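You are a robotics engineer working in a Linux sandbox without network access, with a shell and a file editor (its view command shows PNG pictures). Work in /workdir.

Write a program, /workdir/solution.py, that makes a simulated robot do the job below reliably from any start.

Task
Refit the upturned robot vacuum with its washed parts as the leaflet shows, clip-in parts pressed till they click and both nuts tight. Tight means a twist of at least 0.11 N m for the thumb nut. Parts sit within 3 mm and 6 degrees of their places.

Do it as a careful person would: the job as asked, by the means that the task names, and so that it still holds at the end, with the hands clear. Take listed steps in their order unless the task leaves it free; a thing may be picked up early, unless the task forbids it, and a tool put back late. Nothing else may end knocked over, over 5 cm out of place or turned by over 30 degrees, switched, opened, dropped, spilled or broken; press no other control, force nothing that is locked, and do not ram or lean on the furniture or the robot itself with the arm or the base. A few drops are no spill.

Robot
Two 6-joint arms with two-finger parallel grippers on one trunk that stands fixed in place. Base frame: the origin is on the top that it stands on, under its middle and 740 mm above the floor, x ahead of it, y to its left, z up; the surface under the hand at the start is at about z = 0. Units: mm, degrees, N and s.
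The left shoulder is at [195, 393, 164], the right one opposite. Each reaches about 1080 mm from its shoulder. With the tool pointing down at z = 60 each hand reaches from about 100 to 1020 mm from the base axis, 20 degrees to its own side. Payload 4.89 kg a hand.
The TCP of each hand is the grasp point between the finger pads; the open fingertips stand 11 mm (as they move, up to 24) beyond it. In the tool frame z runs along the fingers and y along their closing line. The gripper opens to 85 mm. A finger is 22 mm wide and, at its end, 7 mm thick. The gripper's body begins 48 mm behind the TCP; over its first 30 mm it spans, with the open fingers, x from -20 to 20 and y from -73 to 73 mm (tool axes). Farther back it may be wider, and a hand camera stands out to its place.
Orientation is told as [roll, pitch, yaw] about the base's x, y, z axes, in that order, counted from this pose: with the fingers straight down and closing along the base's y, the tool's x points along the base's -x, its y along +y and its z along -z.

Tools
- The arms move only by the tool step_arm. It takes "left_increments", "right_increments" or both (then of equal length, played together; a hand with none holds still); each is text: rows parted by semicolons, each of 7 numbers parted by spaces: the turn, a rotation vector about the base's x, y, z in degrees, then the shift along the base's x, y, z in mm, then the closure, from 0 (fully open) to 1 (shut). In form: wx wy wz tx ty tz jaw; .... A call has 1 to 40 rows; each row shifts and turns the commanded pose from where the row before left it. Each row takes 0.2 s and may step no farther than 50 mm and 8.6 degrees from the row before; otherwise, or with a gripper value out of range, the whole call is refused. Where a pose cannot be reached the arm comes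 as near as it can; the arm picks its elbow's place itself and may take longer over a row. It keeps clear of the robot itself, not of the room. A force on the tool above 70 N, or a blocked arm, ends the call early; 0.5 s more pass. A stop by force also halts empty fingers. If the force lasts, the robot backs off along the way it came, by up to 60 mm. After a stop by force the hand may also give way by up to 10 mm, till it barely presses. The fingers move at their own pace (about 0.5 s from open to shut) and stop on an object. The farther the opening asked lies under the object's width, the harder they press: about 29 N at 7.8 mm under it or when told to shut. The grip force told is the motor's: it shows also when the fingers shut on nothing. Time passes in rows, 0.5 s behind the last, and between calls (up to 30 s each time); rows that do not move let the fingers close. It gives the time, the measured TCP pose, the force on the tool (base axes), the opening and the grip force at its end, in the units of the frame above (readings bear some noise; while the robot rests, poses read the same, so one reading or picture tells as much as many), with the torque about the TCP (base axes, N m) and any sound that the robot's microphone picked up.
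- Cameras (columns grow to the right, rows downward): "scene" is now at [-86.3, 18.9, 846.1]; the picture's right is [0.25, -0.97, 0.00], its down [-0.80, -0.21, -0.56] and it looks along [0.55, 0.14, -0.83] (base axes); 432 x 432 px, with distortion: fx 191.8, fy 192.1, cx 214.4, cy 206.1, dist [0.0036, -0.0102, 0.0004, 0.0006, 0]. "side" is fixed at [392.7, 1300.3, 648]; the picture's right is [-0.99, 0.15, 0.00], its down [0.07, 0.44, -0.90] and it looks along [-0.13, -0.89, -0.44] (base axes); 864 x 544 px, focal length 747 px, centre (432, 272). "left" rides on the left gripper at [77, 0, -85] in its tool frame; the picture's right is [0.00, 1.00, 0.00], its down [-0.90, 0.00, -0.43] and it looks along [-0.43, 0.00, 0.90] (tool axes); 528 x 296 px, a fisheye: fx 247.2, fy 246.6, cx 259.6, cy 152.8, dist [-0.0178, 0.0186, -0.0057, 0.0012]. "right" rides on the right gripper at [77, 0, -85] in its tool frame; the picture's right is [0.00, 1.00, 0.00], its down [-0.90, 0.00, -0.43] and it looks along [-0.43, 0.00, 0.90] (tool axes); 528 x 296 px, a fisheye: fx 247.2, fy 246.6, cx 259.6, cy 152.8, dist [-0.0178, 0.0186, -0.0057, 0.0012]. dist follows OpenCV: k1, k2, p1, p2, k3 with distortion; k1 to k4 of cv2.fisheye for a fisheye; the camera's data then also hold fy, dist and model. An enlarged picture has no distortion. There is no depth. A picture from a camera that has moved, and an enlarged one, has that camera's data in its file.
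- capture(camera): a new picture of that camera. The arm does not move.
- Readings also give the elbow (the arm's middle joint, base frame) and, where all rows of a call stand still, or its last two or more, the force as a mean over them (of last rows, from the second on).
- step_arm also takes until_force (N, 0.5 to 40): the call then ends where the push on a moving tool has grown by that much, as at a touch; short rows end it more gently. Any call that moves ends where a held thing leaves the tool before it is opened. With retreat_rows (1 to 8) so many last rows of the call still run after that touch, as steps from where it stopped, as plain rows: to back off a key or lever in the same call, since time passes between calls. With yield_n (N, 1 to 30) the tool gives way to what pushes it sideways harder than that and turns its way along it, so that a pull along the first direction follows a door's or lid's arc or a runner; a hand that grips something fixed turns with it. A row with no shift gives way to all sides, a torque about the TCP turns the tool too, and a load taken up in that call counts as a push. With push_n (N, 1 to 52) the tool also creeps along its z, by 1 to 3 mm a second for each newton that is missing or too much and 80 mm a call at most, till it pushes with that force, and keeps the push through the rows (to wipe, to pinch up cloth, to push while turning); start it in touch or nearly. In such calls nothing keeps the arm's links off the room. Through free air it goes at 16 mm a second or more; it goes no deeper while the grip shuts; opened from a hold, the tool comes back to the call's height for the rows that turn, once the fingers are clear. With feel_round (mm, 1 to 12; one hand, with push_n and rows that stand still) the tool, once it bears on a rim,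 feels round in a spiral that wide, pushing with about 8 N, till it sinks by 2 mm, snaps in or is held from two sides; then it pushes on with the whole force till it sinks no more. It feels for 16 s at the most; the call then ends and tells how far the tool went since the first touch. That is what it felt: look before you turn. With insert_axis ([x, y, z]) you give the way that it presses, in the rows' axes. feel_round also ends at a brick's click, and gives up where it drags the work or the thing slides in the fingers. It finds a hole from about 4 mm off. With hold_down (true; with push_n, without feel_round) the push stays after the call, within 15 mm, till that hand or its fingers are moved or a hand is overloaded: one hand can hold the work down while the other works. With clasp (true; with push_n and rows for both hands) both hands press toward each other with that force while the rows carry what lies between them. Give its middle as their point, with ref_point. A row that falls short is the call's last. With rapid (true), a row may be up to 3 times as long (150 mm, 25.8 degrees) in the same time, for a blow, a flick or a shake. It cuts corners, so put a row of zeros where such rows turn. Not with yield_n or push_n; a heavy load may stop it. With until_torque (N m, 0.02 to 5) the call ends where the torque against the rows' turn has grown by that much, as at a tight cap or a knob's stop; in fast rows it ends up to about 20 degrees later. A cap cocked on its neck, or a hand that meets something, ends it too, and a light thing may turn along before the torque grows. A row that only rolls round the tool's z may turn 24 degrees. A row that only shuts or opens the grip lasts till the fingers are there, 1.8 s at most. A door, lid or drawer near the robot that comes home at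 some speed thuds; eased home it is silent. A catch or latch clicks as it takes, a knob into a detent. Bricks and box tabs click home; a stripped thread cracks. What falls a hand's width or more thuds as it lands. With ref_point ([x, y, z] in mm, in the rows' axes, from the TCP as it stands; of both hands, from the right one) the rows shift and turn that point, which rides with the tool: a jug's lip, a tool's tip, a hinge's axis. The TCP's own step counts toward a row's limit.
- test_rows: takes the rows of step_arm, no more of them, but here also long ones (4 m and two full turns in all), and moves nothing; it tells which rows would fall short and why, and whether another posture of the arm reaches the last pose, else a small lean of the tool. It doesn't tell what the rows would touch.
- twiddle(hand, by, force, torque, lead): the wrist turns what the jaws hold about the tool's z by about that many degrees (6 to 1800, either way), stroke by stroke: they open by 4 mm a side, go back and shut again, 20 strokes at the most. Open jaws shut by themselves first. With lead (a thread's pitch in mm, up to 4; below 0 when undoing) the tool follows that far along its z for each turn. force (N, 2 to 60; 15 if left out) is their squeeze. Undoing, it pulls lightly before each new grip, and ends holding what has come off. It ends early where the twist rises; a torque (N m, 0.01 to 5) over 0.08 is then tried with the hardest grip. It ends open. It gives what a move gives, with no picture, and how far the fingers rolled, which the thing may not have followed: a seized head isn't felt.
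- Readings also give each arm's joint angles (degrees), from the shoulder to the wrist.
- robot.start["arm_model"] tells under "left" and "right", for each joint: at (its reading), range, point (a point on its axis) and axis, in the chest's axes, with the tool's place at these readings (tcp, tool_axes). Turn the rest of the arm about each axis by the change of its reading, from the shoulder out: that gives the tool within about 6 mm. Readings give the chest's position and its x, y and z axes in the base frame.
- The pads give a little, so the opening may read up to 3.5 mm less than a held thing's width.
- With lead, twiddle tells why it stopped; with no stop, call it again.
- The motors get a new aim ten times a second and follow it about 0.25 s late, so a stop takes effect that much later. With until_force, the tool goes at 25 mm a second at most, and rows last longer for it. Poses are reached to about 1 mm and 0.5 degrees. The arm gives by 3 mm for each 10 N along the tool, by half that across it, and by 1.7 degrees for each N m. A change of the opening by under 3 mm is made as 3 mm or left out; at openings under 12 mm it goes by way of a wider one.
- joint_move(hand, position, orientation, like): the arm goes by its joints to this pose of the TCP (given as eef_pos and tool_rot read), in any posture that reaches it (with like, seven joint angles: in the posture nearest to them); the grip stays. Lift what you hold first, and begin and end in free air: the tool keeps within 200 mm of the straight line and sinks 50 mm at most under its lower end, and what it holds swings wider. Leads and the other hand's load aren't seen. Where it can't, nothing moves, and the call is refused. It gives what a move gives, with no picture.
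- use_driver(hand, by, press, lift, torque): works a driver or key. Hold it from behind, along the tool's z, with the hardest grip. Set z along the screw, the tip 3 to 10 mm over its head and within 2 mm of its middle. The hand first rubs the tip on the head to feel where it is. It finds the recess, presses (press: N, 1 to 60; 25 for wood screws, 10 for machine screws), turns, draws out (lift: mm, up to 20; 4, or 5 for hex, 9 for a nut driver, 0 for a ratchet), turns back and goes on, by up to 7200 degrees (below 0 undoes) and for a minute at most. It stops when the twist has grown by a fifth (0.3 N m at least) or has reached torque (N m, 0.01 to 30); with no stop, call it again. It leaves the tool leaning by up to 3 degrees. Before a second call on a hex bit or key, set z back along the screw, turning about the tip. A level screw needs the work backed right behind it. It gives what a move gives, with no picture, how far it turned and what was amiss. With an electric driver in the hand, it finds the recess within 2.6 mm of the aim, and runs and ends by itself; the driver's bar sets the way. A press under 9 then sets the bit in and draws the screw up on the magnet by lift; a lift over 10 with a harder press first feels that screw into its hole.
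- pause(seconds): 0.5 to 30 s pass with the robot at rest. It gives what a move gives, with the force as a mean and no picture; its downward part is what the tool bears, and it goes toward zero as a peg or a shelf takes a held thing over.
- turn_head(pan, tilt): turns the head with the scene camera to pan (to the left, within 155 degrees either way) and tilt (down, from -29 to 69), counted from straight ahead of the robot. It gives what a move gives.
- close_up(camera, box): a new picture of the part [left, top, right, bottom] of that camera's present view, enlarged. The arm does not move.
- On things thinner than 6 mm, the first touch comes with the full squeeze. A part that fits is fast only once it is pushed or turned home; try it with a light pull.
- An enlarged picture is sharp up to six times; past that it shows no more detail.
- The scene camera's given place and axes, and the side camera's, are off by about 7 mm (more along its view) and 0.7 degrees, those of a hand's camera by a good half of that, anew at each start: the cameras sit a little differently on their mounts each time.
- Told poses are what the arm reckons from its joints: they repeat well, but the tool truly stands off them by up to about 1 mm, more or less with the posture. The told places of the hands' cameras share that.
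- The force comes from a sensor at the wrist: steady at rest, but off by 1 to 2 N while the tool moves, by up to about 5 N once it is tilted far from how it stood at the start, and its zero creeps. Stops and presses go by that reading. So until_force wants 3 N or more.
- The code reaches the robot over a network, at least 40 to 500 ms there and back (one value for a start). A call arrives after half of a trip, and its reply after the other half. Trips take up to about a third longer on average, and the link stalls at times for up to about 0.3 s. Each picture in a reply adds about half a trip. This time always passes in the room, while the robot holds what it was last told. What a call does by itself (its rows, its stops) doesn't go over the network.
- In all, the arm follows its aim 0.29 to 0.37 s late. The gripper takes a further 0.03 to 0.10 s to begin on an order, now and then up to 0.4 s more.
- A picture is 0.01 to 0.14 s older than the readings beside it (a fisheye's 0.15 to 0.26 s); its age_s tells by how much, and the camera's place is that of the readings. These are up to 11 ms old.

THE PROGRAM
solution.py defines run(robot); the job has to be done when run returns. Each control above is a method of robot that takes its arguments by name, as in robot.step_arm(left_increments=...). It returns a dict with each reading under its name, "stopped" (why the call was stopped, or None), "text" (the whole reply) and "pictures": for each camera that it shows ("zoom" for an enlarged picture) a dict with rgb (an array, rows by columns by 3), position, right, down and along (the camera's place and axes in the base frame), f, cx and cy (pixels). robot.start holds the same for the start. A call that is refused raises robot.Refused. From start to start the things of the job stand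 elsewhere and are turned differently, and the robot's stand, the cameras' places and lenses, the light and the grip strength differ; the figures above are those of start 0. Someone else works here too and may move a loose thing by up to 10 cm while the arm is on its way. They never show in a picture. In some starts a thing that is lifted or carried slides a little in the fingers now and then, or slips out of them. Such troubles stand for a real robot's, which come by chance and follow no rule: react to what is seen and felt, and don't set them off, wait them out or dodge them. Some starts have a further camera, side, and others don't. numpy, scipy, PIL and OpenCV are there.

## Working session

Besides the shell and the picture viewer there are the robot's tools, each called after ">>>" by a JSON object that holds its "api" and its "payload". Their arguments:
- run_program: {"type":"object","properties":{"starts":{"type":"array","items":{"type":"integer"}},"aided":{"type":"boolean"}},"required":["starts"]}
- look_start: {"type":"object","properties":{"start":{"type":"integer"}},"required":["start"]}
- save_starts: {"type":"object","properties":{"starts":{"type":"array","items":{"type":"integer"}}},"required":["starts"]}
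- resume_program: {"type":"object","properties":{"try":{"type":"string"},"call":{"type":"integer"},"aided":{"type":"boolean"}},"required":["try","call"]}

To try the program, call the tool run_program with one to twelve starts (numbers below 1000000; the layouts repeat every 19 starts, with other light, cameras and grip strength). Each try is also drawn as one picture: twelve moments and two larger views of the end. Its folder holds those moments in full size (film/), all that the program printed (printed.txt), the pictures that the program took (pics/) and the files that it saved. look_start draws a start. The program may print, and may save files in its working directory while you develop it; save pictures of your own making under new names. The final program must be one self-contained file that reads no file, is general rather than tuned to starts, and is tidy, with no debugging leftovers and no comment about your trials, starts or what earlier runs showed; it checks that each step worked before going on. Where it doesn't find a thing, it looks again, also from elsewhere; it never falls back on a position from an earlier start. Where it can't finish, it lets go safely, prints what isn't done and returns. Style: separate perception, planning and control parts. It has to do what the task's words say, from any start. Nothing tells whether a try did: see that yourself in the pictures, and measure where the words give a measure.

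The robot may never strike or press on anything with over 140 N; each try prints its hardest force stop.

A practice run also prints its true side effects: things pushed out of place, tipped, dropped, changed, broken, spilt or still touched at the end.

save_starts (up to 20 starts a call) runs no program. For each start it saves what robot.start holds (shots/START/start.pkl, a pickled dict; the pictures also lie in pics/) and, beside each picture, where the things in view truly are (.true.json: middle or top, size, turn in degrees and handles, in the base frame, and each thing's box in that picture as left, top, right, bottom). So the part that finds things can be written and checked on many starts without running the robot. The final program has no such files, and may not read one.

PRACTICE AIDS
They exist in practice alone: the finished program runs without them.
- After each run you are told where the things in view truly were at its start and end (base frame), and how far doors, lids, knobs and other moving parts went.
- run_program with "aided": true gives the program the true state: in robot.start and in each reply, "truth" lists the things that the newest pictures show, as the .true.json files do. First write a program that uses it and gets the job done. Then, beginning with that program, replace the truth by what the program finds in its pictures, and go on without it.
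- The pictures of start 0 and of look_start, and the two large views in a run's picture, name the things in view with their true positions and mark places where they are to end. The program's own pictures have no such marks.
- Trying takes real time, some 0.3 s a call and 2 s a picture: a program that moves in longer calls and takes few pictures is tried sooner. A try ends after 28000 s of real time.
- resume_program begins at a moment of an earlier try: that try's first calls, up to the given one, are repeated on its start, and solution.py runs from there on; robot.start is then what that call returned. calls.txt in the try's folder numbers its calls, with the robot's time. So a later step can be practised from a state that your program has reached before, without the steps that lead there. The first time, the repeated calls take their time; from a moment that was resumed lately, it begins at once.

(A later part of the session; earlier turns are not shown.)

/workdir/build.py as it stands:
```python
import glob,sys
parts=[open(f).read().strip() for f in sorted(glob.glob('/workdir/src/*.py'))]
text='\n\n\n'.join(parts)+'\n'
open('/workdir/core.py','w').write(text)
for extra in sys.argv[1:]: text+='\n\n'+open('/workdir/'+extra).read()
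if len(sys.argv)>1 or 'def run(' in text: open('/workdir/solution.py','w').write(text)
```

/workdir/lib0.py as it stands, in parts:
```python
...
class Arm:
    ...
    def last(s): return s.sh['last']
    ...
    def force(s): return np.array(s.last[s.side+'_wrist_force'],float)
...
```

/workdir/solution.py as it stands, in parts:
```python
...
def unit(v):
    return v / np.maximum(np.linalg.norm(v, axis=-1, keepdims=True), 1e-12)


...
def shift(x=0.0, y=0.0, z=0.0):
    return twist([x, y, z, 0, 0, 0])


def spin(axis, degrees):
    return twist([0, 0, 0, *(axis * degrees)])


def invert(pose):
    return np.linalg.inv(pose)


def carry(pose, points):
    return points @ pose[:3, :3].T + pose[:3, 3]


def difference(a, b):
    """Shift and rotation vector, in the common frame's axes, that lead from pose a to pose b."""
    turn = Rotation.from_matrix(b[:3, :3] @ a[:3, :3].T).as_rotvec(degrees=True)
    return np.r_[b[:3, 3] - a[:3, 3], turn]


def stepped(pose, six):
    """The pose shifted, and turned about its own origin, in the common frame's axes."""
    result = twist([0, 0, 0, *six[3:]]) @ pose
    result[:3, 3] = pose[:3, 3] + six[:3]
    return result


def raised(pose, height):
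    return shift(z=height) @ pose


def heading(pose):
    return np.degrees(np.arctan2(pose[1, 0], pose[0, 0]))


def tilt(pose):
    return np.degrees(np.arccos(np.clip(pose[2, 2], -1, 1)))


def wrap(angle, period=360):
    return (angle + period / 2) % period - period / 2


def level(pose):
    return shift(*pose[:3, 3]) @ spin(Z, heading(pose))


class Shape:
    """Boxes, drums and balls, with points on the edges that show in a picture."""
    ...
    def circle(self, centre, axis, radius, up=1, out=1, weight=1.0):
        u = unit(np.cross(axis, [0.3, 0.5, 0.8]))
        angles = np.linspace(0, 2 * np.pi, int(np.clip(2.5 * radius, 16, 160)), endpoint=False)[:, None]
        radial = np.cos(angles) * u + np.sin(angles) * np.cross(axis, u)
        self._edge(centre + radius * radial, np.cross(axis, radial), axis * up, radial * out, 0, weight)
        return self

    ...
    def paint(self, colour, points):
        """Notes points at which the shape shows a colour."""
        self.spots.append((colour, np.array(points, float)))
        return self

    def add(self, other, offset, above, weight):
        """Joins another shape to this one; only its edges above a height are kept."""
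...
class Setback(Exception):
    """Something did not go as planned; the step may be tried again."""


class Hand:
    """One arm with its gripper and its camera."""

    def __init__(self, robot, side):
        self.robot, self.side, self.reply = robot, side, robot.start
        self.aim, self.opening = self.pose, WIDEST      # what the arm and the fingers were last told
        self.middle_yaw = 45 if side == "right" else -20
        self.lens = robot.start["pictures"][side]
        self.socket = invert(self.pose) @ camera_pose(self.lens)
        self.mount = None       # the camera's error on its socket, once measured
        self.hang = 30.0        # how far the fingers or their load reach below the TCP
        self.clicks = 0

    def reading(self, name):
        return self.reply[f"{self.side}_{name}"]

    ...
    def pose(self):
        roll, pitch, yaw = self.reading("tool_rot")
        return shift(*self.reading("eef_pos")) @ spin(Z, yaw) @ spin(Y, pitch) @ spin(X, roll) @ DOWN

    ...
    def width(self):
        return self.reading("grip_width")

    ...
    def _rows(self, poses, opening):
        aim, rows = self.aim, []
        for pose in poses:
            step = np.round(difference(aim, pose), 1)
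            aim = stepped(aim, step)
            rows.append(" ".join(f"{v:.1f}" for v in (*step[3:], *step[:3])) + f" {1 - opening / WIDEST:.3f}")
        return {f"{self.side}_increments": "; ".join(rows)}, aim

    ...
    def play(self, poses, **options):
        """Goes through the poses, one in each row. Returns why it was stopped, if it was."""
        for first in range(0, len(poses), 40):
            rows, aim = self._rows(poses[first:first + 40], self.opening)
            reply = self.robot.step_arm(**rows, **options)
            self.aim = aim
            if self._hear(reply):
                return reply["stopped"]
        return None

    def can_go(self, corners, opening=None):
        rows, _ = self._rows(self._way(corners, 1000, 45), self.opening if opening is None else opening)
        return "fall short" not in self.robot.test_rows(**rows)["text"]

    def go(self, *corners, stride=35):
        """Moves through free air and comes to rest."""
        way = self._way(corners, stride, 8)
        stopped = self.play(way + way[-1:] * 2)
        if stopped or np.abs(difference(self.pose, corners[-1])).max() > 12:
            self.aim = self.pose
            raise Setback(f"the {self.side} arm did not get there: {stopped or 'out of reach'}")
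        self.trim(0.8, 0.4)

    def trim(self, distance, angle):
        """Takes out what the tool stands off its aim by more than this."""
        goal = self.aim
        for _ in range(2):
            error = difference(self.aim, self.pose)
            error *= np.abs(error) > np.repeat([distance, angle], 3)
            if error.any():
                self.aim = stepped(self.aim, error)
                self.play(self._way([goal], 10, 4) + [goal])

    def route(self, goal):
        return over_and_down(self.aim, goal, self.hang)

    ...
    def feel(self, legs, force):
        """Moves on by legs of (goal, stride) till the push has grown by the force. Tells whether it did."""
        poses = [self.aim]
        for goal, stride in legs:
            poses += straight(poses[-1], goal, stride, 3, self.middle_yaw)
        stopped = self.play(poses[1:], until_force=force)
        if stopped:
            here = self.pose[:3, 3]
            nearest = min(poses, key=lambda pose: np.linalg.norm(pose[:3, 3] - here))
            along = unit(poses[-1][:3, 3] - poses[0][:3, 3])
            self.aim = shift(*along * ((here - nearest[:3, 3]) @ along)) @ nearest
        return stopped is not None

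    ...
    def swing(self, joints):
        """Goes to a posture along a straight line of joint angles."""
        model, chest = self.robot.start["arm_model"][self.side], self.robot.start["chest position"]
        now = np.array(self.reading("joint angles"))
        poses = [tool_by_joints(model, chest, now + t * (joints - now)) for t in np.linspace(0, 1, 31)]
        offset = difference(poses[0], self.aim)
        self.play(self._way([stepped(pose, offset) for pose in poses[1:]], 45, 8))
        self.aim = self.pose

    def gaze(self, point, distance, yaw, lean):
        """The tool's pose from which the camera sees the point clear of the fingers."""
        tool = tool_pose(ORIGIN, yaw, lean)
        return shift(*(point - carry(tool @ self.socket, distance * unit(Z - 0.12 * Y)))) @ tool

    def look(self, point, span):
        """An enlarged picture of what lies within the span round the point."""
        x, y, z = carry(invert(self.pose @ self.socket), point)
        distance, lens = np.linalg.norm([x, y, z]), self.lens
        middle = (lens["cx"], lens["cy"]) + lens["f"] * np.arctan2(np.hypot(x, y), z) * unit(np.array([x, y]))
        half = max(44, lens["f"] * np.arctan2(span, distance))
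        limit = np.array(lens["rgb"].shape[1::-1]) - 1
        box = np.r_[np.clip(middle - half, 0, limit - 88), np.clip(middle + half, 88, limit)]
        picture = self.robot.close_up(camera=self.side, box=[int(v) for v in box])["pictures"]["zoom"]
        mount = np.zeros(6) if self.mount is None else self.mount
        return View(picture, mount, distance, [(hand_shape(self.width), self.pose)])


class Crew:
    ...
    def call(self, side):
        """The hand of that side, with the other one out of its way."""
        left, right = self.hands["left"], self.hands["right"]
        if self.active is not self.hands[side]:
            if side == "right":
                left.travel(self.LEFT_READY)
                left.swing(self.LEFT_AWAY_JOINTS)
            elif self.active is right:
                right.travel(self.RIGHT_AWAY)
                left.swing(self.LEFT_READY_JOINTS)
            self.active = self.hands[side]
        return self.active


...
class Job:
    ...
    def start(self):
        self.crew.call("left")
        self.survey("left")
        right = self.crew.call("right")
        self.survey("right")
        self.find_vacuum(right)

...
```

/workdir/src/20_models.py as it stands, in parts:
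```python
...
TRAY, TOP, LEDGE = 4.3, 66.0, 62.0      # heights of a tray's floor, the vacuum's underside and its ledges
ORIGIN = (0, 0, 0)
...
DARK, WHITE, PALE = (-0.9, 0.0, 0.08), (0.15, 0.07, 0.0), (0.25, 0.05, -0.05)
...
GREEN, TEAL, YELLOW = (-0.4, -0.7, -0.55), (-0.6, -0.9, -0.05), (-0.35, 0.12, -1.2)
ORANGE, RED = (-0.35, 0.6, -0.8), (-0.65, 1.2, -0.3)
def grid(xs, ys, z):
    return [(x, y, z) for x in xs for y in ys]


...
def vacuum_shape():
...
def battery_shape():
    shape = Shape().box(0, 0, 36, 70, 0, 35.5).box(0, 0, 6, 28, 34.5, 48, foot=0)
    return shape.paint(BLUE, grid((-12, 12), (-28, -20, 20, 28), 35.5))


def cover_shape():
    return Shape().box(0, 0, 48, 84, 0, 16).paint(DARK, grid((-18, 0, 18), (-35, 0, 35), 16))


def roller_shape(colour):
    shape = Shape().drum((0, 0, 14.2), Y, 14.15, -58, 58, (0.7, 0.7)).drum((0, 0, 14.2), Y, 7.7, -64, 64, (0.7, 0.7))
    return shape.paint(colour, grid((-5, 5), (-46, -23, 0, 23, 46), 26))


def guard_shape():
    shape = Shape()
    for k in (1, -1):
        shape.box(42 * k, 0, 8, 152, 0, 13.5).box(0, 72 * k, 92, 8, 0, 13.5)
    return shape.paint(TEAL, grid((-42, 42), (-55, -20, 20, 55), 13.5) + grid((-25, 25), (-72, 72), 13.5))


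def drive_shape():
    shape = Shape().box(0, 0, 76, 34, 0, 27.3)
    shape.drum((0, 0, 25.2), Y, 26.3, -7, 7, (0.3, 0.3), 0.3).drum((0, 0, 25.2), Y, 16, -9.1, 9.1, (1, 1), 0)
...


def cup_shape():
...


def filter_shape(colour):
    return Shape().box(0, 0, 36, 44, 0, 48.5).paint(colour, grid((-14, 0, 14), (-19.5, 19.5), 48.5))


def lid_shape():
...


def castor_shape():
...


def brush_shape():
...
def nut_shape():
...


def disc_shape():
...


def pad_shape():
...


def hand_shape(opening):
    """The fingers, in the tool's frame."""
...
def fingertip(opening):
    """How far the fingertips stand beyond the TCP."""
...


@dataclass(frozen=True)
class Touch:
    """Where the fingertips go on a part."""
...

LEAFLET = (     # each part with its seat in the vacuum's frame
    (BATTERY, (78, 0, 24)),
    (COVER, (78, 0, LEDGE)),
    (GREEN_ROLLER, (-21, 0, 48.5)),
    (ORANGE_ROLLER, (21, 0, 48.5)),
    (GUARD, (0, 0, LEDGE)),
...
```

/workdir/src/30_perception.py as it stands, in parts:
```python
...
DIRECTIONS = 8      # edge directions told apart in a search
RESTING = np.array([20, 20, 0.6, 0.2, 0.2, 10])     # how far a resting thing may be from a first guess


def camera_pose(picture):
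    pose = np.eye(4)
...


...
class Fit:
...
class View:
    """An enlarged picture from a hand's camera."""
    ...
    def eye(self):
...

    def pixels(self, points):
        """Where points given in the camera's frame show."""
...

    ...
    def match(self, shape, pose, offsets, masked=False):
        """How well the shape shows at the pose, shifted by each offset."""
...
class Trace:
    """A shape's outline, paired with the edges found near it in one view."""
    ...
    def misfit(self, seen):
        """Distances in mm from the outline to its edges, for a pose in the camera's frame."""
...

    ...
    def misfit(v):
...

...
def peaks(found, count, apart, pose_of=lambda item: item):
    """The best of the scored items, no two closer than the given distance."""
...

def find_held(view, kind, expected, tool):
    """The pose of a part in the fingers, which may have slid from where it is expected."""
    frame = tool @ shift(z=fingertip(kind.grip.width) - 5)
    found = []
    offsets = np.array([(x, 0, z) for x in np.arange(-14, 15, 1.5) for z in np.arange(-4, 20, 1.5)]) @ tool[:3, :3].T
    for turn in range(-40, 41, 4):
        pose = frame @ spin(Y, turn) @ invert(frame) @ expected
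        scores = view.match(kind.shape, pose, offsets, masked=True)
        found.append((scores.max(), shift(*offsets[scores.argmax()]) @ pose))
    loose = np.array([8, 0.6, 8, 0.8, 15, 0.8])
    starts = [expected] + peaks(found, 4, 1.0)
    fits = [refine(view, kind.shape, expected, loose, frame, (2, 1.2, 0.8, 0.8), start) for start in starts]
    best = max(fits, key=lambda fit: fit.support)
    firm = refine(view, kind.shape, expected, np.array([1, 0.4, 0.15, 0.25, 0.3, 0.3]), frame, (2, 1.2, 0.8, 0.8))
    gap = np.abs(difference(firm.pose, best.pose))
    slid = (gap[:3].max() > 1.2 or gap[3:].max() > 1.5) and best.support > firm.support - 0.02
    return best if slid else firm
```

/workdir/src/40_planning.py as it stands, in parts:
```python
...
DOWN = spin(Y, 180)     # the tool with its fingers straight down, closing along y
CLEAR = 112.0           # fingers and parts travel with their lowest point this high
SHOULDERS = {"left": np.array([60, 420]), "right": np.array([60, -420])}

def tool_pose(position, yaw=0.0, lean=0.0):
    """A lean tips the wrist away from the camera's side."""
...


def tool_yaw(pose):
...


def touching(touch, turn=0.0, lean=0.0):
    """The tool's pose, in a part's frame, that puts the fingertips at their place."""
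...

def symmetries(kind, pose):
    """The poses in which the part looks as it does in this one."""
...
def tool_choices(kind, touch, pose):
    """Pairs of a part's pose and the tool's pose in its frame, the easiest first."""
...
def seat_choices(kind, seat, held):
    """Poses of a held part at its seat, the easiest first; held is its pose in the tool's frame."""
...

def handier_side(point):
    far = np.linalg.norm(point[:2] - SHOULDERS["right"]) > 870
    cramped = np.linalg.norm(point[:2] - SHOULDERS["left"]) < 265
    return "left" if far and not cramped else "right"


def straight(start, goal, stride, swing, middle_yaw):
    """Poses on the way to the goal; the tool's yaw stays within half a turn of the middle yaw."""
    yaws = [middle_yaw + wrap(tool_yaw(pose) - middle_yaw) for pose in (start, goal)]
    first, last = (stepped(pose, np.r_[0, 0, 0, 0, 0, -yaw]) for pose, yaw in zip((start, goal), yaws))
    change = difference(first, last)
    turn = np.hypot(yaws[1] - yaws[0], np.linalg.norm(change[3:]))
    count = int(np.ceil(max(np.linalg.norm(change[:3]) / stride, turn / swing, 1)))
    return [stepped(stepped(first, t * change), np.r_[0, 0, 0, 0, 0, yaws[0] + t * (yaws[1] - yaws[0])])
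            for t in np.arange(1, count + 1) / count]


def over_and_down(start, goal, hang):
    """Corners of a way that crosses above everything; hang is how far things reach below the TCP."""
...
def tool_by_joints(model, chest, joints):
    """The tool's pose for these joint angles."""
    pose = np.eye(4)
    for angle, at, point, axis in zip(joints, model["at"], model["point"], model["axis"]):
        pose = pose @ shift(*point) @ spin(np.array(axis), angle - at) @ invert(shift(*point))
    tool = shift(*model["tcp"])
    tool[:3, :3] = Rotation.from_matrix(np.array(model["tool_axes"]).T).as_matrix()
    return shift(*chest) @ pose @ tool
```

```bash
cd /workdir && cp -r src src_v1 && python3 - <<'EOF'
p='src/20_models.py'; t=open(p).read()
a=t.index('@dataclass(frozen=True)\nclass Kind'); b=t.index('LEAFLET = (')
t=t[:a]+'''@dataclass(frozen=True, eq=False)
class Kind:
    name: str
    shape: Shape
    period: float           # the turn that brings the part onto itself; 0 if it is round
    grip: Touch
    push: Touch             # to press it home after letting go
    entry: float = TOP      # height of its foot when it meets its guide
    clip: float = 0         # over so much of the way to its seat a clip resists
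    floor: float = TOP      # the fingertips stay above this
    soft: bool = False
    leans: tuple = (0, 15, 30)
    turns: tuple = (0, 90, -90)     # of a round part's grip at its seat

    def squeezed(self, width):
        """Its shape between pads that stand this far apart."""
        return filter_shape(YELLOW, width) if self.soft else self.shape


BATTERY = Kind("battery pack", battery_shape(), 180, Touch((0, 0, 37), 90, 6), Touch((0, 0, 35.5), 90, 14), floor=55)
COVER = Kind("battery cover", cover_shape(), 180, Touch((0, 0, 6), 90, 48), Touch((0, 0, 16), 0, 20), clip=3)
GREEN_ROLLER, ORANGE_ROLLER = (
    Kind(name, roller_shape(colour), 180, Touch((0, 0, 9), 90, 28), Touch((0, 0, 28.3), 0, 30), LEDGE, floor=LEDGE)
    for name, colour in (("green roller", GREEN), ("orange roller", ORANGE)))
GUARD = Kind("roller guard", guard_shape(), 180, Touch((0, 72, 5.5), 0, 8), Touch((0, 0, 13.5), 90, 77), clip=2)
DRIVE = Kind("drive module", drive_shape(), 180, Touch((0, 0, 28.8), 0, 18), Touch((0, 0, 27.3), 0, 22), clip=17)
CUP = Kind("dust cup", cup_shape(), 180, Touch((0, 0, 38.3), 0, 6), Touch((0, 0, 53.6), 0, 0), floor=55)
PLEATED, FOAM = (
    Kind(name, filter_shape(colour), 180, Touch((0, 0, 40.5), 90, 36), Touch((0, 0, 48.5), 0, 8), 77.5, soft=soft)
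    for name, colour, soft in (("pleated filter", PALE, False), ("foam filter", YELLOW, True)))
LID = Kind("dust lid", lid_shape(), 180, Touch((0, 0, 7), 90, 54), Touch((0, 0, 19.5), 90, 32), clip=4.5)
CASTOR = Kind("castor", castor_shape(), 0, Touch((0, 0, 18.4), 0, 28), Touch((0, 0, 40), 0, 0), clip=3, leans=(0,))
BRUSH = Kind("side brush", brush_shape(), 120, Touch((0, 0, 6.5), 0, 26), Touch((0, 0, 14.5), 0, 12), 92, leans=(0,))
NUT = Kind("thumb nut", nut_shape(), 0, Touch((0, 0, 2.5), 0, 25), Touch((0, 0, 12), 0, 10), 92, leans=(0,))
DISC = Kind("mop disc", disc_shape(), 0, Touch((0, 0, 26.3), 0, 18), Touch((0, 0, 25.25), 0, 24), clip=3, leans=(0,))
PAD = Kind("mop pad", pad_shape(), 0, Touch((0, 0, 2), 0, 54), Touch((0, 0, 11.6), 90, 28), 82,
           leans=(0,), turns=(90, -90))

'''+t[b:]
t=t.replace('''def filter_shape(colour):
    return Shape().box(0, 0, 36, 44, 0, 48.5).paint(colour, grid((-14, 0, 14), (-19.5, 19.5), 48.5))''','''def filter_shape(colour, width=36):
    return Shape().box(0, 0, width, 44, 0, 48.5).paint(colour, grid((-12, 0, 12), (-19.5, 19.5), 48.5))''')
open(p,'w').write(t)

p='src/30_perception.py'; t=open(p).read()
a=t.index('def find_held')
t=t[:a]+'''def fit_in_fingers(view, shape, expected, pinch, start=None):
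    """Fits a part that may slide and swing between the pads; pinch is the tool's frame at the fingertips."""
    return refine(view, shape, expected, np.array([8, 0.6, 8, 0.8, 15, 0.8]), pinch, FINE, start)


def search_in_fingers(view, shape, expected, pinch):
    """The same for a part that has slid far. Of two poses that look alike, the nearer one is taken."""
    offsets = np.array([(x, 0, z) for x in np.arange(-14, 15, 1.5) for z in np.arange(-4, 20, 1.5)]) @ pinch[:3, :3].T
    found = []
    for turn in range(-60, 61, 3):
        pose = pinch @ spin(Y, turn) @ invert(pinch) @ expected
        scores = view.match(shape, pose, offsets, masked=True)
        found.append((scores.max(), shift(*offsets[scores.argmax()]) @ pose))
    fits = [fit_in_fingers(view, shape, expected, pinch, start) for start in [expected] + peaks(found, 6, 1.0)]
    return max(fits, key=lambda fit: fit.support - 0.003 * np.abs(difference(expected, fit.pose)).max())
'''
t=t.replace('''# how far a resting thing may be from a first guess
''','''# how far a resting thing may be from a first guess
FINE = (2, 1.2, 0.8, 0.8)       # how far edges are looked for, step by step, round a good guess
''')
open(p,'w').write(t)

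p='src/40_planning.py'; t=open(p).read()
a=t.index('def handier_side'); b=t.index('def straight')
t=t[:a]+'''def sides_by_ease(point):
    """Both sides; the right one comes first unless only the left hand gets there upright."""
    upright = {side: 255 < np.linalg.norm(point[:2] - foot) < 870 for side, foot in FEET.items()}
    return ("left", "right") if upright["left"] and not upright["right"] else ("right", "left")


'''+t[b:]
t=t.replace('SHOULDERS = {"left": np.array([60, 420]), "right": np.array([60, -420])}','FEET = {"left": np.array([60, 420]), "right": np.array([60, -420])}     # where the arms stand')
open(p,'w').write(t)
EOF
cat > src/50_control.py <<'EOF'
# ======================================================================================
# Control
# ======================================================================================

WIDEST = 85.0
EMPTY_HANG = 30.0


class Setback(Exception):
    """Something did not go as planned; the step may be tried again."""


class Hand:
    """One arm with its gripper and its camera."""

    def __init__(self, robot, side):
        self.robot, self.side, self.reply = robot, side, robot.start
        self.aim, self.opening = self.pose, WIDEST      # what the arm and the fingers were last told
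        self.middle_yaw = 45 if side == "right" else -45
        self.model, self.chest = robot.start["arm_model"][side], robot.start["chest position"]
        self.lens = robot.start["pictures"][side]
        self.socket = invert(self.pose) @ camera_pose(self.lens)
        self.mount = None           # the camera's error on its socket, once measured
        self.hang = EMPTY_HANG      # how far the fingers or their load reach below the TCP
        self.clicks = 0

    def reading(self, name):
        return self.reply[f"{self.side}_{name}"]

    @property
    def pose(self):
        roll, pitch, yaw = self.reading("tool_rot")
        return shift(*self.reading("eef_pos")) @ spin(Z, yaw) @ spin(Y, pitch) @ spin(X, roll) @ DOWN

    @property
    def width(self):
        return self.reading("grip_width")

    @property
    def pinch(self):
        """The tool's frame, moved out to where the fingertips hold a part."""
        return self.pose @ shift(z=fingertip(self.width) - 5)

    def _way(self, corners, stride, swing):
        poses = [self.aim]
        for corner in corners:
            poses += straight(poses[-1], corner, stride, swing, self.middle_yaw)
        return poses[1:]

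    def _rows(self, poses, opening):
        aim, rows = self.aim, []
        for pose in poses:
            step = np.round(difference(aim, pose), 1)
            aim = stepped(aim, step)
            rows.append(" ".join(f"{v:.1f}" for v in (*step[3:], *step[:3])) + f" {1 - opening / WIDEST:.3f}")
        return {f"{self.side}_increments": "; ".join(rows)}, aim

    def _hear(self, reply):
        self.reply = reply
        self.clicks += any(sound in reply.get("heard", "") for sound in ("snap", "click"))
        if reply["stopped"]:
            self.aim = self.pose
        return reply["stopped"]

    def play(self, poses, **options):
        """Goes through the poses, one in each row. Returns why it was stopped, if it was."""
        for first in range(0, len(poses), 40):
            rows, aim = self._rows(poses[first:first + 40], self.opening)
            reply = self.robot.step_arm(**rows, **options)
            self.aim = aim
            if self._hear(reply):
                return reply["stopped"]
        return None

    def can_go(self, corners, opening=None):
        rows, _ = self._rows(self._way(corners, 1000, 45), self.opening if opening is None else opening)
        return "fall short" not in self.robot.test_rows(**rows)["text"]

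    def go(self, *corners, stride=35):
        """Moves through free air and comes to rest."""
        way = self._way(corners, stride, 8)
        stopped = self.play(way + way[-1:] * 2)
        if stopped or np.abs(difference(self.pose, corners[-1])).max() > 12:
            self.aim = self.pose
            raise Setback(f"the {self.side} arm did not get there: {stopped or 'out of reach'}")
        self.trim(0.8, 0.4)

    def trim(self, distance, angle):
        """Takes out what the tool stands off its aim by more than this."""
        goal = self.aim
        for _ in range(2):
            error = difference(self.aim, self.pose)
            error *= np.abs(error) > np.repeat([distance, angle], 3)
            if error.any():
                self.aim = stepped(self.aim, error)
                self.play(self._way([goal], 10, 4) + [goal])

    def rise(self, height, stride=8):
        self.go(raised(self.aim, height), stride=stride)

    def route(self, goal):
        return over_and_down(self.aim, goal, self.hang)

    def travel(self, goal):
        self.go(*self.route(goal))

    def feel(self, legs, force):
        """Moves on by legs of (goal, stride) till the push has grown by the force. Tells whether it did."""
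        poses = [self.aim]
        for goal, stride in legs:
            poses += straight(poses[-1], goal, stride, 3, self.middle_yaw)
        stopped = self.play(poses[1:], until_force=force)
        if stopped:
            here = self.pose[:3, 3]
            nearest = min(poses, key=lambda pose: np.linalg.norm(pose[:3, 3] - here))
            along = unit(poses[-1][:3, 3] - poses[0][:3, 3])
            self.aim = shift(*along * ((here - nearest[:3, 3]) @ along)) @ nearest
        return stopped is not None

    def press(self, force, way):
        """Presses straight down, over this way and the arm's give at the most."""
        return self.feel([(raised(self.aim, -way - 0.5 * force), 1)], force)

    def feel_round(self):
        """Circles on a rim, pressing lightly, till what is held sinks in."""
        self.play([self.aim] * 2, push_n=8, feel_round=2.5, insert_axis=[0, 0, -1])
        self.aim = self.pose

    def twiddle(self, torque, lead):
        """Screws on what the fingers hold. Returns how far they rolled, and why they stopped."""
        reply = self.robot.twiddle(hand=self.side, by=1800, force=15, torque=torque, lead=lead)
        stopped = self._hear(reply)
        self.aim, self.opening = self.pose, self.width
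        return reply.get("fingers rolled", 0), stopped

    def spread(self, opening):
        self.opening = float(np.clip(opening, 0, WIDEST))
        self.play([self.aim] * 2)

    def swing(self, joints):
        """Goes to a posture along a straight line of joint angles."""
        now = np.array(self.reading("joint angles"))
        poses = [tool_by_joints(self.model, self.chest, now + t * (joints - now)) for t in np.linspace(0, 1, 31)]
        offset = difference(poses[0], self.aim)
        self.play(self._way([stepped(pose, offset) for pose in poses[1:]], 45, 8))
        self.aim = self.pose

    def gaze(self, point, distance, yaw, lean):
        """The tool's pose from which the camera sees the point clear of the fingers."""
        tool = tool_pose(ORIGIN, yaw, lean)
        return shift(*(point - carry(tool @ self.socket, distance * unit(Z - 0.12 * Y)))) @ tool

    def look(self, point, span):
        """An enlarged picture of what lies within the span round the point."""
        x, y, z = carry(invert(self.pose @ self.socket), point)
        distance, lens = np.linalg.norm([x, y, z]), self.lens
        middle = (lens["cx"], lens["cy"]) + lens["f"] * np.arctan2(np.hypot(x, y), z) * unit(np.array([x, y]))
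        half = max(44, lens["f"] * np.arctan2(span, distance))
        limit = np.array(lens["rgb"].shape[1::-1]) - 1
        box = np.r_[np.clip(middle - half, 0, limit - 88), np.clip(middle + half, 88, limit)]
        picture = self.robot.close_up(camera=self.side, box=[int(v) for v in box])["pictures"]["zoom"]
        mount = np.zeros(6) if self.mount is None else self.mount
        return View(picture, mount, distance, [(hand_shape(self.width), self.pose)])


class Crew:
    """Both hands. One works at a time while the other is folded away over the trunk."""

    READY = {"left": tool_pose((400, 450, 330)), "right": tool_pose((400, -450, 330))}
    READY_JOINTS = np.array([-28, -25, 0, 112, 87, 90, -28])
    AWAY_JOINTS = np.array([75, -45, 0, 90, 45, 90, 0])

    def __init__(self, robot):
        self.hands = {side: Hand(robot, side) for side in ("left", "right")}
        self.active, self.away = self.hands["left"], None

    def call(self, side):
        """The hand of that side, with the other one out of its way."""
        hand, other = self.hands[side], self.active
        if hand is not other:
            other.travel(self.READY[other.side])
            other.swing(self.AWAY_JOINTS)
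            if hand is self.away:
                hand.swing(self.READY_JOINTS)
            self.active, self.away = hand, other
        return hand
EOF
cat > src/55_scout.py <<'EOF'
# ======================================================================================
# Looking round: where to take pictures, and what they have shown so far
# ======================================================================================

ZONES = {"left": np.array([350, 380, TRAY]), "right": np.array([350, -250, TRAY])}      # either side of the vacuum
MIDDLE = np.array([340, 70, 0])


@dataclass
class Load:
    """A part in the fingers."""
    kind: Kind
    shape: Shape
    source: np.ndarray      # where it was taken from
    gripped: np.ndarray     # its pose in the tool's frame as the fingers shut
    look: Fit               # how it looked then, likewise in the tool's frame
    held: np.ndarray        # its pose in the tool's frame when last seen


class Scout:
    def __init__(self, crew):
        self.crew = crew
        self.vacuum, self.fitted = None, []
        self.overviews, self.visited = {}, []

    @property
    def hand(self):
        return self.crew.active

    @property
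    def body(self):
        """The vacuum's shape with what has been fitted so far."""
        shape = vacuum_shape()
        for kind, seat in self.fitted:
            shape.add(kind.shape, np.array(seat), TOP + 0.5, 0.3)
        return shape

    def overlook(self, point, distance, span, postures=((0, 20), (0, 0), (90, 0), (-90, 0), (90, -15), (45, 0))):
        """A picture of the point from the first of the yaws and leans that the hand reaches."""
        for yaw, lean in postures:
            pose = self.hand.gaze(point, distance, yaw, lean)
            if self.hand.can_go(self.hand.route(pose)):
                self.hand.travel(pose)
                return self.hand.look(point, span)
        return None

    # ---- the vacuum

    def find_vacuum(self):
        for distance, offset in ((330, 0 * Y), (380, 60 * Y), (380, -60 * Y)):
            view = self.overlook(MIDDLE + offset + TOP * Z, distance, 320)
            fits = search(view, self.body, 360, MIDDLE + offset, 160, 1) if view else []
            if fits and fits[0].support > 0.5:
                self.vacuum = level(fits[0].pose)
                return fits[0]
        raise Setback("the vacuum is not to be seen")

    def calibrate(self):
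        """Measures how the hand's camera sits, by looking at the vacuum from all round."""
        body, views, poses = self.body, [], []
        for yaw, lean, distance in ((-80, 0, 190), (-60, 25, 240), (0, 25, 170), (60, 25, 240), (80, 0, 190)):
            view = self.overlook(carry(self.vacuum, TOP * Z), distance, 130, [(yaw, lean)])
            for rough in search(view, body, 0, self.vacuum[:3, 3], 25, 1, heading(self.vacuum)) if view else ():
                fit = refine(view, body, rough.pose, np.array([20, 20, 20, 1, 1, 5]))
                if fit.support > 0.6:
                    views.append(view)
                    poses.append(fit.pose)
        if len(views) >= 3:
            mount, vacuum, strays = calibrate(views, poses, body)
            if strays < 1.5:
                self.hand.mount, self.vacuum = mount, vacuum
                return
        self.find_vacuum()
        raise Setback(f"the {self.hand.side} camera's views of the vacuum disagree")

    def anchor(self, seat, load=None):
        """Finds the vacuum anew in a picture of a seat below the hand."""
        view = self.hand.look(carry(self.vacuum, np.array([*seat[:2], TOP + 25])), 115)
        if load:
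            view.blockers.append((load.shape, self.hand.pose @ load.held))
        fit = refine(view, self.body, self.vacuum, np.array([20, 20, 0.5, 0.05, 0.05, 5]))
        if fit.support > 0.55:
            self.vacuum = level(fit.pose)
        return fit

    # ---- loose parts

    def survey(self, side):
        self.hand.opening = WIDEST
        view = self.overlook(ZONES[side], 370, 320)
        if view is None:
            self.crew.call(side).opening = WIDEST
            view = self.overlook(ZONES[side], 370, 320)
        if view:
            self.overviews[side] = view
            self.visited = [(kind, point) for kind, point in self.visited if np.abs(point - ZONES[side]).max() > 220]

    def is_loose(self, fit):
        return np.linalg.norm(fit.pose[:2, 3] - self.vacuum[:2, 3]) > 160

    def remembered(self, kind):
        """The best fit of the part in the overviews that has not been visited yet."""
        fits = [fit for side, view in self.overviews.items()
                for fit in search(view, kind.shape, kind.period, ZONES[side], 200) if self.is_loose(fit)
                and not any(k is kind and np.linalg.norm(point - fit.pose[:3, 3]) < 20 for k, point in self.visited)]
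        return max(fits, key=lambda fit: fit.quality, default=Fit(np.eye(4), 0, 0))

    def rough_place(self, kind):
        fit = self.remembered(kind)
        for side in ZONES:
            if fit.quality < 0.5:
                self.survey(side)
                fit = self.remembered(kind)
        if fit.quality < 0.3:
            raise Setback(f"the {kind.name} is not to be seen")
        self.visited.append((kind, fit.pose[:3, 3]))
        return fit.pose

    def spot(self, kind, pose):
        """Looks for the part where it is expected, then in all that the camera sees from here."""
        centre = pose[:3, 3] * [1, 1, 0] + TRAY * Z
        for span, reach in ((kind.shape.radius + 40, 25), (220, 130)):
            view = self.hand.look(centre + 15 * Z, span)
            fits = [fit for fit in search(view, kind.shape, kind.period, centre, reach) if self.is_loose(fit)]
            if fits and fits[0].support > 0.65 and fits[0].quality > 0.45:
                return fits[0]
        return None

    # ---- parts in the fingers

    def look_at_fingers(self, kind, pose):
        return self.hand.look((carry(pose, kind.grip.tip[2] * Z) + pose[:3, 3]) / 2, kind.shape.radius + 18)

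    def check_grip(self, kind, source, expected):
        """The load, if the part shows between the shut fingers much as expected."""
        hand, shape = self.hand, kind.squeezed(self.hand.width)
        view = self.look_at_fingers(kind, expected)
        fit = refine(view, shape, expected, np.array([2, 2, 0.4, 0.1, 0.1, 1]), reaches=FINE)
        if fit.support < 0.55:
            return None
        look = fit_in_fingers(view, shape, fit.pose, hand.pinch)
        look.pose = invert(hand.pose) @ look.pose
        held = invert(hand.pose) @ fit.pose
        return Load(kind, shape, source, held, look, held)

    def check_load(self, load):
        """Compares the part in the fingers with how it looked at first, and notes where it has slid to."""
        tool, pinch = self.hand.pose, self.hand.pinch
        view = self.look_at_fingers(load.kind, tool @ load.gripped)
        fit = fit_in_fingers(view, load.shape, tool @ load.look.pose, pinch)
        if fit.support < load.look.support - 0.15:
            fit = search_in_fingers(view, load.shape, tool @ load.look.pose, pinch)
        slid = invert(tool) @ fit.pose @ invert(load.look.pose) @ load.gripped
        still = np.abs(difference(load.gripped, slid)).max() < 1.0
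        load.held = load.gripped if still else slid
        return fit

    def check_seat(self, kind, pose):
        """How well the part shows in this pose on the vacuum."""
        view = self.hand.look(pose[:3, 3] * [1, 1, 0] + TOP * Z, kind.shape.radius + 35)
        sunk = kind.floor - 10 if kind.floor < LEDGE else TOP + 0.5
        shape = Shape().add(kind.shape, np.zeros(3), sunk - pose[2, 3], 1.0)
        shape.spots = kind.shape.spots
        return refine(view, shape, pose, np.array([1.5, 1.5, 0.3, 0.3, 0.3, 2]), reaches=FINE)
EOF
cat > src/60_job.py <<'EOF'
# ======================================================================================
# The job
# ======================================================================================

SQUEEZE = 9.0           # the opening asked for lies this far under a part's width
TOUCH, PRESS = 6, 36    # forces to feel for a seat and to press a clip home
TIGHT, PITCH = 0.16, 1.25
NUDGES = ((0, 0), (0, 0), (0.7, 0), (-0.7, 0), (0, 0.7), (0, -0.7))     # of one aim at a seat after another


class Job:
    def __init__(self, robot):
        self.crew = Crew(robot)
        self.scout = Scout(self.crew)
        self.load = None

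    @property
    def hand(self):
        return self.crew.active

    def call(self, side):
        hand = self.crew.call(side)
        if hand.mount is None:
            self.scout.calibrate()
        return hand

    # ---- taking

    def reach_for(self, kind, pose):
        """The part's pose and the tool's pose on it for the easiest grip that the hand reaches."""
        for part, hold in tool_choices(kind, kind.grip, pose):
            tool = part @ hold
            way = self.hand.route(raised(tool, LOOKOUT)) + [tool, raised(tool, CLEAR - part[2, 3])]
            if self.hand.can_go(way, kind.grip.width + 10):
                return part, hold
        return None

    def drag_closer(self, kind, pose):
        """Draws a flat part out from beside the left arm's foot till it can be gripped."""
        hand = self.hand
        pose = max(symmetries(kind, pose), key=lambda p: p[:2, 0] @ (p[:2, 3] - FEET["left"]))
        distance = next((d for d in (25, 40, 58) if self.reach_for(kind, pose @ shift(d - 6))), 62)
        pull = shift(*distance * pose[:3, 0])
        for tool in dragging_choices(kind, pose):
            if hand.can_go(hand.route(raised(tool, 50)) + [raised(tool, -3), pull @ tool], 14):
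                hand.opening = 14
                hand.travel(raised(tool, 50))
                if hand.feel([(raised(tool, 8), 5), (raised(tool, -6), 1)], 3):
                    hand.play([raised(hand.aim, -2.5)] * 2)
                    hand.slide(pull @ hand.aim)
                hand.rise(50, 15)
                return pull @ pose
        return pose

    def plan_take(self, kind, pose):
        for side in sides_by_ease(pose[:3, 3]):
            self.call(side)
            plan = self.reach_for(kind, pose)
            if not plan and kind is COVER and side == "right":
                plan = self.reach_for(kind, self.drag_closer(kind, pose))
            if plan:
                return plan
        raise Setback(f"no hand reaches the {kind.name}")

    def grip(self, kind, part, hold):
        """Goes down round the part and shuts the fingers. Tells whether they hold it."""
        hand, tool = self.hand, part @ hold
        hand.opening = kind.grip.width + 10
        if not hand.feel([(raised(tool, 55), 5), (raised(tool, 6), 5), (tool, 3), (tool, 1)], 5):
            hand.spread(kind.grip.width - SQUEEZE)
            if -(SQUEEZE - 0.5 if kind.soft else 3) < hand.width - kind.grip.width < 2.5:
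                self.load = self.scout.check_grip(kind, part, centred(hand.pose, part, hold))
            if self.load:
                hand.hang = tool[2, 3] - part[2, 3]
                return True
            hand.spread(kind.grip.width + 10)
        hand.rise(tool[2, 3] + LOOKOUT - hand.aim[2, 3], 15)
        return False

    def take(self, kind):
        pose = None
        for _ in range(8):
            pose = self.scout.rough_place(kind) if pose is None else pose
            part, hold = self.plan_take(kind, pose)
            self.hand.opening = max(kind.grip.width + 12, 60)
            self.hand.travel(raised(part @ hold, LOOKOUT))
            fit = self.scout.spot(kind, part)
            pose = turned_like(kind, level(fit.pose), part) if fit else None
            if fit and np.abs(difference(part, pose)).max() < 15:
                if self.hand.can_go([raised(pose @ hold, 55), pose @ hold], kind.grip.width + 10):
                    if self.grip(kind, pose, hold):
                        return self.hand.rise(20, 7)
        raise Setback(f"the {kind.name} could not be gripped")

    # ---- placing

    def line_up(self, seat):
        """Carries the load over its seat and looks at both. Returns the pose that it is to end in."""
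        hand, load, scout = self.hand, self.load, self.scout
        for _ in range(3):
            for goal in seat_choices(load.kind, scout.vacuum @ shift(*seat), load.held):
                hover = hovering(load.kind, goal, load.held)
                if hand.can_go(hand.route(hover) + [goal @ invert(load.held)]):
                    break
            else:
                raise Setback(f"the {hand.side} hand does not reach the seat of the {load.kind.name}")
            on_vacuum = invert(scout.vacuum) @ goal
            hand.travel(hover)
            if scout.check_load(load).support < 0.5:
                raise Setback(f"the {load.kind.name} does not show in the fingers")
            if scout.anchor(seat, load).support > 0.55:
                return scout.vacuum @ on_vacuum
            scout.find_vacuum()
        raise Setback("the vacuum does not show below the hand")

    def height_over(self, tool):
        return self.hand.pose[2, 3] - tool[2, 3]

    def lower(self, goal):
        """Lowers the load into its seat, as far as the fingers can go. Tells whether it went in."""
        hand, kind = self.hand, self.load.kind
        tool = goal @ invert(self.load.held)
        depth = kind.entry - goal[2, 3]
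        hand.go(raised(tool, depth + 6), stride=15)
        hand.trim(0.4, 0.4)
        short = kind.floor + 0.7 - lowest_tip(tool, hand.width)
        if short > 1:
            return not hand.feel([(raised(tool, short), 1.5)], TOUCH)
        inside = max(depth - 5, 0)
        legs = [(raised(tool, inside), 1.5), (raised(tool, min(4, inside)), 3), (raised(tool, -4), 1.5)]
        hand.feel(legs, 3.5 if kind.soft else TOUCH)
        if kind is NUT:
            if self.height_over(tool) > depth - 1.5:
                hand.feel_round()
            return self.height_over(tool) < depth - 1.5
        if kind.clip and self.height_over(tool) < kind.clip + 1.5:
            hand.press(PRESS, kind.clip)
        return self.height_over(tool) < 2.5

    def let_go(self):
        self.hand.spread(self.load.kind.grip.width + 6)
        self.load, self.hand.hang = None, EMPTY_HANG
        self.hand.rise(30)

    def push_home(self, kind, goal, force):
        """Pushes on a part with the fingertips. Returns how high it then stands over its seat."""
        hand = self.hand
        for part, hold in tool_choices(kind, kind.push, goal):
            tool = part @ hold
            if hand.can_go(hand.route(raised(tool, 30)) + [tool], kind.push.width):
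                hand.opening = kind.push.width
                hand.travel(raised(tool, 30))
                hand.feel([(raised(tool, kind.clip + 8), 4), (raised(tool, -5), 1.5)], TOUCH)
                if force > TOUCH:
                    hand.press(force, kind.clip)
                height = self.height_over(tool)
                hand.rise(30)
                return height
        raise Setback(f"the {hand.side} hand does not reach the seat of the {kind.name}")

    def tighten(self):
        for _ in range(6):
            _, stopped = self.hand.twiddle(TIGHT, PITCH)
            if stopped:
                break
        self.let_go()
        if "torque" not in (stopped or ""):
            raise Setback(f"the thumb nut did not get tight: {stopped}")

    def place(self, seat):
        hand, kind, clicks = self.hand, self.load.kind, self.hand.clicks
        for nudge in NUDGES:
            goal = self.line_up(seat)
            if self.lower(shift(*nudge) @ goal):
                break
            hand.rise(15)
        else:
            raise Setback(f"the {kind.name} does not go in")
        height = self.height_over(goal @ invert(self.load.held))
        if kind is NUT:
            self.tighten()
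        else:
            self.let_go()
        if hand.clicks == clicks and not kind.soft:
            height = self.push_home(kind, goal, 40 if kind is not NUT else TOUCH)
        hand.opening = 70
        hand.rise(30, 35)
        fit = self.scout.check_seat(kind, goal)
        if height > 2.5 or fit.support < 0.3:
            raise Setback(f"the {kind.name} is not in its seat")

    # ---- the whole

    def begin(self):
        self.scout.survey("left")
        self.crew.call("right")
        self.scout.survey("right")
        self.scout.find_vacuum()

    def holds_load(self):
        return self.load is not None and self.hand.width > self.hand.opening + 1.0

    def recover(self):
        """Forgets a load that has left the fingers, and lifts the hand clear."""
        hand = self.hand
        hand.spread(hand.opening)
        if self.load and not self.holds_load():
            self.load, hand.hang = None, EMPTY_HANG
            self.scout.overviews = {}
        hand.rise(max(CLEAR + hand.hang - hand.aim[2, 3], 0), 15)

    def fit(self, kind, seat):
        for attempt in range(4):
            try:
                if attempt:
                    self.recover()
                if not self.load:
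                    self.take(kind)
                self.place(seat)
                return self.scout.fitted.append((kind, seat))
            except Setback as setback:
                trouble = setback
        raise trouble
EOF
python3 - <<'EOF'
p='/workdir/src/40_planning.py'; t=open(p).read()
t=t.replace('''def sides_by_ease''','''def dragging_choices(kind, pose):
    """Tool poses that put the fingertips on top of a flat part, the easiest first."""
    point = carry(pose, np.array([8, 0, kind.push.tip[2]]))
    return [touching(Touch(point + offset * Y, yaw, 14), 0, lean)
            for offset in (0, -15) for lean in (15, 30) for yaw in (-45, -30, -60, 0)]


def turned_like(kind, pose, other):
    """Of the poses in which the part looks the same, the one turned most like the other pose."""
    gap = heading(other) - heading(pose)
    return pose @ spin(Z, gap - wrap(gap, kind.period) if kind.period else gap)


def centred(tool, part, hold):
    """Where a part ends up when fingers shut on it: in their middle and square to them."""
    slack = (invert(tool) @ part @ hold)[:3, 3]
    return tool @ shift(slack[0], 0, slack[2]) @ invert(hold)


def hovering(kind, goal, held):
    """The tool's pose from which the camera sees a held part and its seat."""
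    tool = goal @ invert(held)
    return shift(*20 * unit(-tool[:3, 0] * [1, 1, 0])) @ raised(tool, max(CLEAR, kind.entry + 40) - goal[2, 3])


def lowest_tip(tool, opening):
    return carry(tool, np.array(grid((-11, 11), (0,), fingertip(opening))))[:, 2].min()


def sides_by_ease''')
t=t.replace('''FEET =''','''LOOKOUT = 72.0          # a part is looked at from this high over its grip
FEET =''',1)
open(p,'w').write(t)
p='/workdir/src/50_control.py'; t=open(p).read()
t=t.replace('''    def route(self, goal):''','''    def slide(self, goal):
        """Moves slowly, in touch with something."""
        self.play(self._way([goal], 5, 8))

    def route(self, goal):''')
open(p,'w').write(t)
EOF
cat > dev.py <<'EOF'
import pickle, traceback, functools, sys
np.set_printoptions(precision=2, suppress=True, linewidth=170)
_N = [0]; JOB = []; SPY = []
def brief(p): return np.r_[p[:3, 3], heading(p)].round(1)
def note(label, fit):
    _N[0] += 1
    if fit is None or not hasattr(fit, "view"):
        print("  [-] %s nothing" % label); return
    view, shape, pose = fit.view, fit.shape, fit.seen
    print("  [%d] %s %s tilt %.1f s%.2f n%.0f c%.2f" % (_N[0], label, brief(pose), tilt(pose), fit.support, fit.amount, fit.colour))
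    im = np.ascontiguousarray((255 * (view.image[..., ::-1] / 255.) ** .75).astype(np.uint8))
    t = Trace(view, shape, pose, .8); seen = invert(view.camera) @ pose
    if len(t.points):
        ok = (np.abs(t.misfit(seen)) < .35 + .6 / t.scale) & (t.weights > .05)
        for u, o in zip(view.pixels(carry(seen, t.points)), ok):
            cv2.circle(im, tuple(int(a * 16) for a in u), 18, (0, 255, 0) if o else (255, 0, 255), -1, cv2.LINE_AA, 4)
    cv2.putText(im, "%d %s s%.2f c%.2f" % (_N[0], label, fit.support, fit.colour), (3, im.shape[0] - 8), 0, .55, (0, 255, 255), 1)
    cv2.imwrite("n%03d.jpg" % _N[0], im)
    pickle.dump(dict(label=label, pic=view.serial, camera=view.camera, scale=view.scale, pose=pose, hand=view.hand_state, support=fit.support,
                     fitted=len(JOB[0].scout.fitted), vacuum=JOB[0].scout.vacuum), open("n%03d.pkl" % _N[0], "wb"))
_refine = refine; LAST = []
def refine(view, shape, *a, **k):
    fit = _refine(view, shape, *a, **k); fit.view, fit.shape, fit.seen = view, shape, fit.pose; LAST[:] = LAST[-3:] + [fit]; return fit
_search = search; SEARCHED = []
def search(*a, **k):
    SEARCHED[:] = _search(*a, **k); return list(SEARCHED)
_calibrate = calibrate
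def calibrate(views, poses, shape):
    r = _calibrate(views, poses, shape); print("  mount", r[0].round(2), "vacuum", brief(r[1]), "strays", round(r[2], 2), "views", len(views)); return r
def hook(cls, name, after=None, before=None):
    f = getattr(cls, name)
    @functools.wraps(f)
    def g(self, *a, **k):
        if before: before(self, *a, **k)
        try: r = f(self, *a, **k)
        except Setback as e:
            if not hasattr(e, "told"): e.told = 1; print("  SETBACK in %s #%d: %s" % (name, SPY[0].count, e))
            raise
        if after: after(self, r, *a, **k)
        return r
    setattr(cls, name, g)
def _seen(self, v, *a): v.serial = self.robot.count; v.hand_state = (self.side, self.width, self.pose)
hook(Hand, "look", _seen)
def snapshot(label, hand=None):
    hand = hand or JOB[0].hand
    v = hand.look(carry(hand.pose, 100 * Z), 250); f = Fit(np.eye(4), 0, 0); f.view, f.shape, f.seen = v, NUT.shape, np.eye(4); note(label, f)
class Spy:
    def __init__(s, robot, start=None): s.robot, s.start, s.count, s.log = robot, start or robot.start, 0, open("log.txt", "w"); s.Refused = robot.Refused; SPY.append(s); s.last = s.start
    def __getattr__(s, name):
        def call(**kw):
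            r = getattr(s.robot, name)(**kw); s.count += 1
            side = JOB[0].hand.side if JOB else "right"; other = "left" if side == "right" else "right"
            text = " | ".join(l for l in r["text"].split("\n") if not l.startswith((other, "chest", "head ")))
            s.log.write("#%d %s %s\n   -> %s\n" % (s.count, name, {k: (v if len(str(v)) < 150 else "%d rows .. %s" % (v.count(";") + 1, v[-50:])) for k, v in kw.items()}, text)); s.log.flush()
            if "time" in r: s.last = r
            if r.get("stopped") and "as much as was asked" not in r["stopped"]: print("  STOPPED #%d" % s.count, r["stopped"])
            if r.get("heard"): print("  HEARD #%d" % s.count, r["heard"])
            return r
        return call
exec(open("/workdir/hooks.py").read()) if False else None
EOF
sed -i '$d' dev.py
cat > hooks.py <<'EOF'
hook(Scout, "find_vacuum", lambda s, r: note("vacuum", r))
hook(Scout, "calibrate")
hook(Scout, "survey", before=lambda s, side: print("  survey", side, "#%d" % SPY[0].count))
hook(Scout, "remembered", lambda s, r, kind: note("rough " + kind.name, r))
hook(Scout, "rough_place")
hook(Scout, "spot", lambda s, r, kind, pose: note(("spot " if r else "MISSED ") + kind.name, r or (SEARCHED[0] if SEARCHED else None)))
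hook(Scout, "anchor", lambda s, r, *a: note("anchor", r))
def _grip(s, r, kind, source, expected):
    fit = LAST[-2] if r else LAST[-1]
    note(("gripped " if r else "NOT GRIPPED ") + kind.name, fit)
    print("   width", s.hand.width, "grip", s.hand.reading("grip_force"), "vs expected", difference(invert(s.hand.pose) @ expected, invert(s.hand.pose) @ fit.seen), "loose", difference(r.gripped, r.look.pose) if r else "", "s%.2f" % r.look.support if r else "")
hook(Scout, "check_grip", _grip)
def _load(s, r, load):
    note("held " + load.kind.name, r)
    print("   slide", difference(load.look.pose, invert(s.hand.pose) @ r.pose), "width", s.hand.width, "" if load.held is load.gripped else "SLID")
hook(Scout, "check_load", _load)
def _seat(s, r, kind, pose): note("seated " + kind.name, r); print("   off", difference(pose, r.pose))
hook(Scout, "check_seat", _seat)
REF = [np.eye(4)]
def state(h): return "#%d" % SPY[0].count, difference(REF[0], h.pose).round(1), h.reading("wrist_force"), h.width
def _setref(s, goal): REF[0] = goal @ invert(s.load.held)
hook(Job, "lower", lambda s, r, goal: print("  lower ->", r), _setref)
def _gref(s, kind, part, hold): REF[0] = part @ hold; print("  grip by", s.hand.side, "yaw %.0f lean %.0f" % (tool_yaw(REF[0]), 180 - tilt(REF[0])))
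hook(Job, "grip", lambda s, r, *a: r or print("  GRIP FAILED", *state(s.hand)), _gref)
hook(Hand, "feel", lambda s, r, legs, force: (r or force > 5) and print("    feel", force, r, *state(s)))
hook(Hand, "feel_round", lambda s, r: print("    FEEL_ROUND", *state(s), s.reply["text"].split("\n")[-2:]))
hook(Hand, "twiddle", lambda s, r, *a: print("    twiddle", r, *state(s)))
hook(Job, "push_home", lambda s, r, *a: print("  pushed to %.1f" % r))
hook(Job, "drag_closer", lambda s, r, kind, pose: print("  DRAG", brief(pose), brief(r)))
for _n in ("take", "place", "line_up", "tighten"): hook(Job, _n)
hook(Job, "recover", before=lambda s: snapshot("trouble"))
def _fit(s, kind, seat):
    print("==", kind.name, seat, "#%d" % SPY[0].count, "t=%.0f" % SPY[0].last["time"], flush=True)
hook(Job, "fit", before=_fit)
EOF
cat > run1.py <<'EOF'
def run(robot):
    job = Job(Spy(robot)); JOB.append(job)
    job.begin()
    h = job.hand
    v = job.scout.vacuum[:3, 3]
    t = tool_pose((v[0] - 10, v[1], 300), 180 - 45, -0)
    robot_cap = SPY[0].close_up(camera="scene", box=[130, 60, 300, 230])["pictures"]["zoom"]["rgb"]; cv2.imwrite("leaf_scene.jpg", robot_cap[..., ::-1])
    for kind, seat in LEAFLET:
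        try:
            job.fit(kind, seat)
        except Exception:
            print("FAILED", kind.name, traceback.format_exc()[-900:])
            snapshot("failed")
            if job.holds_load(): return
            job.load = None; job.hand.hang = 30; job.hand.opening = WIDEST
            job.scout.fitted.append((kind, seat))
    job.hand.opening = WIDEST
    view = job.scout.overlook(carry(job.scout.vacuum, TOP * Z), 300, 170)
    cv2.imwrite("final.jpg", view.image[..., ::-1].astype(np.uint8))
EOF
grep -n "leaf" ex*.py | head; python3 build.py dev.py hooks.py run1.py; python3 -m pyflakes solution.py 2>&1 | head
```

```text
ex2.py:6:    save('leaf.png',pic['rgb'][::-1,::-1])
ex2.py:11:            save('leaf%02d.png'%i,z['rgb'][::-1,::-1]); i+=1
python3.13: No module named pyflakes
```

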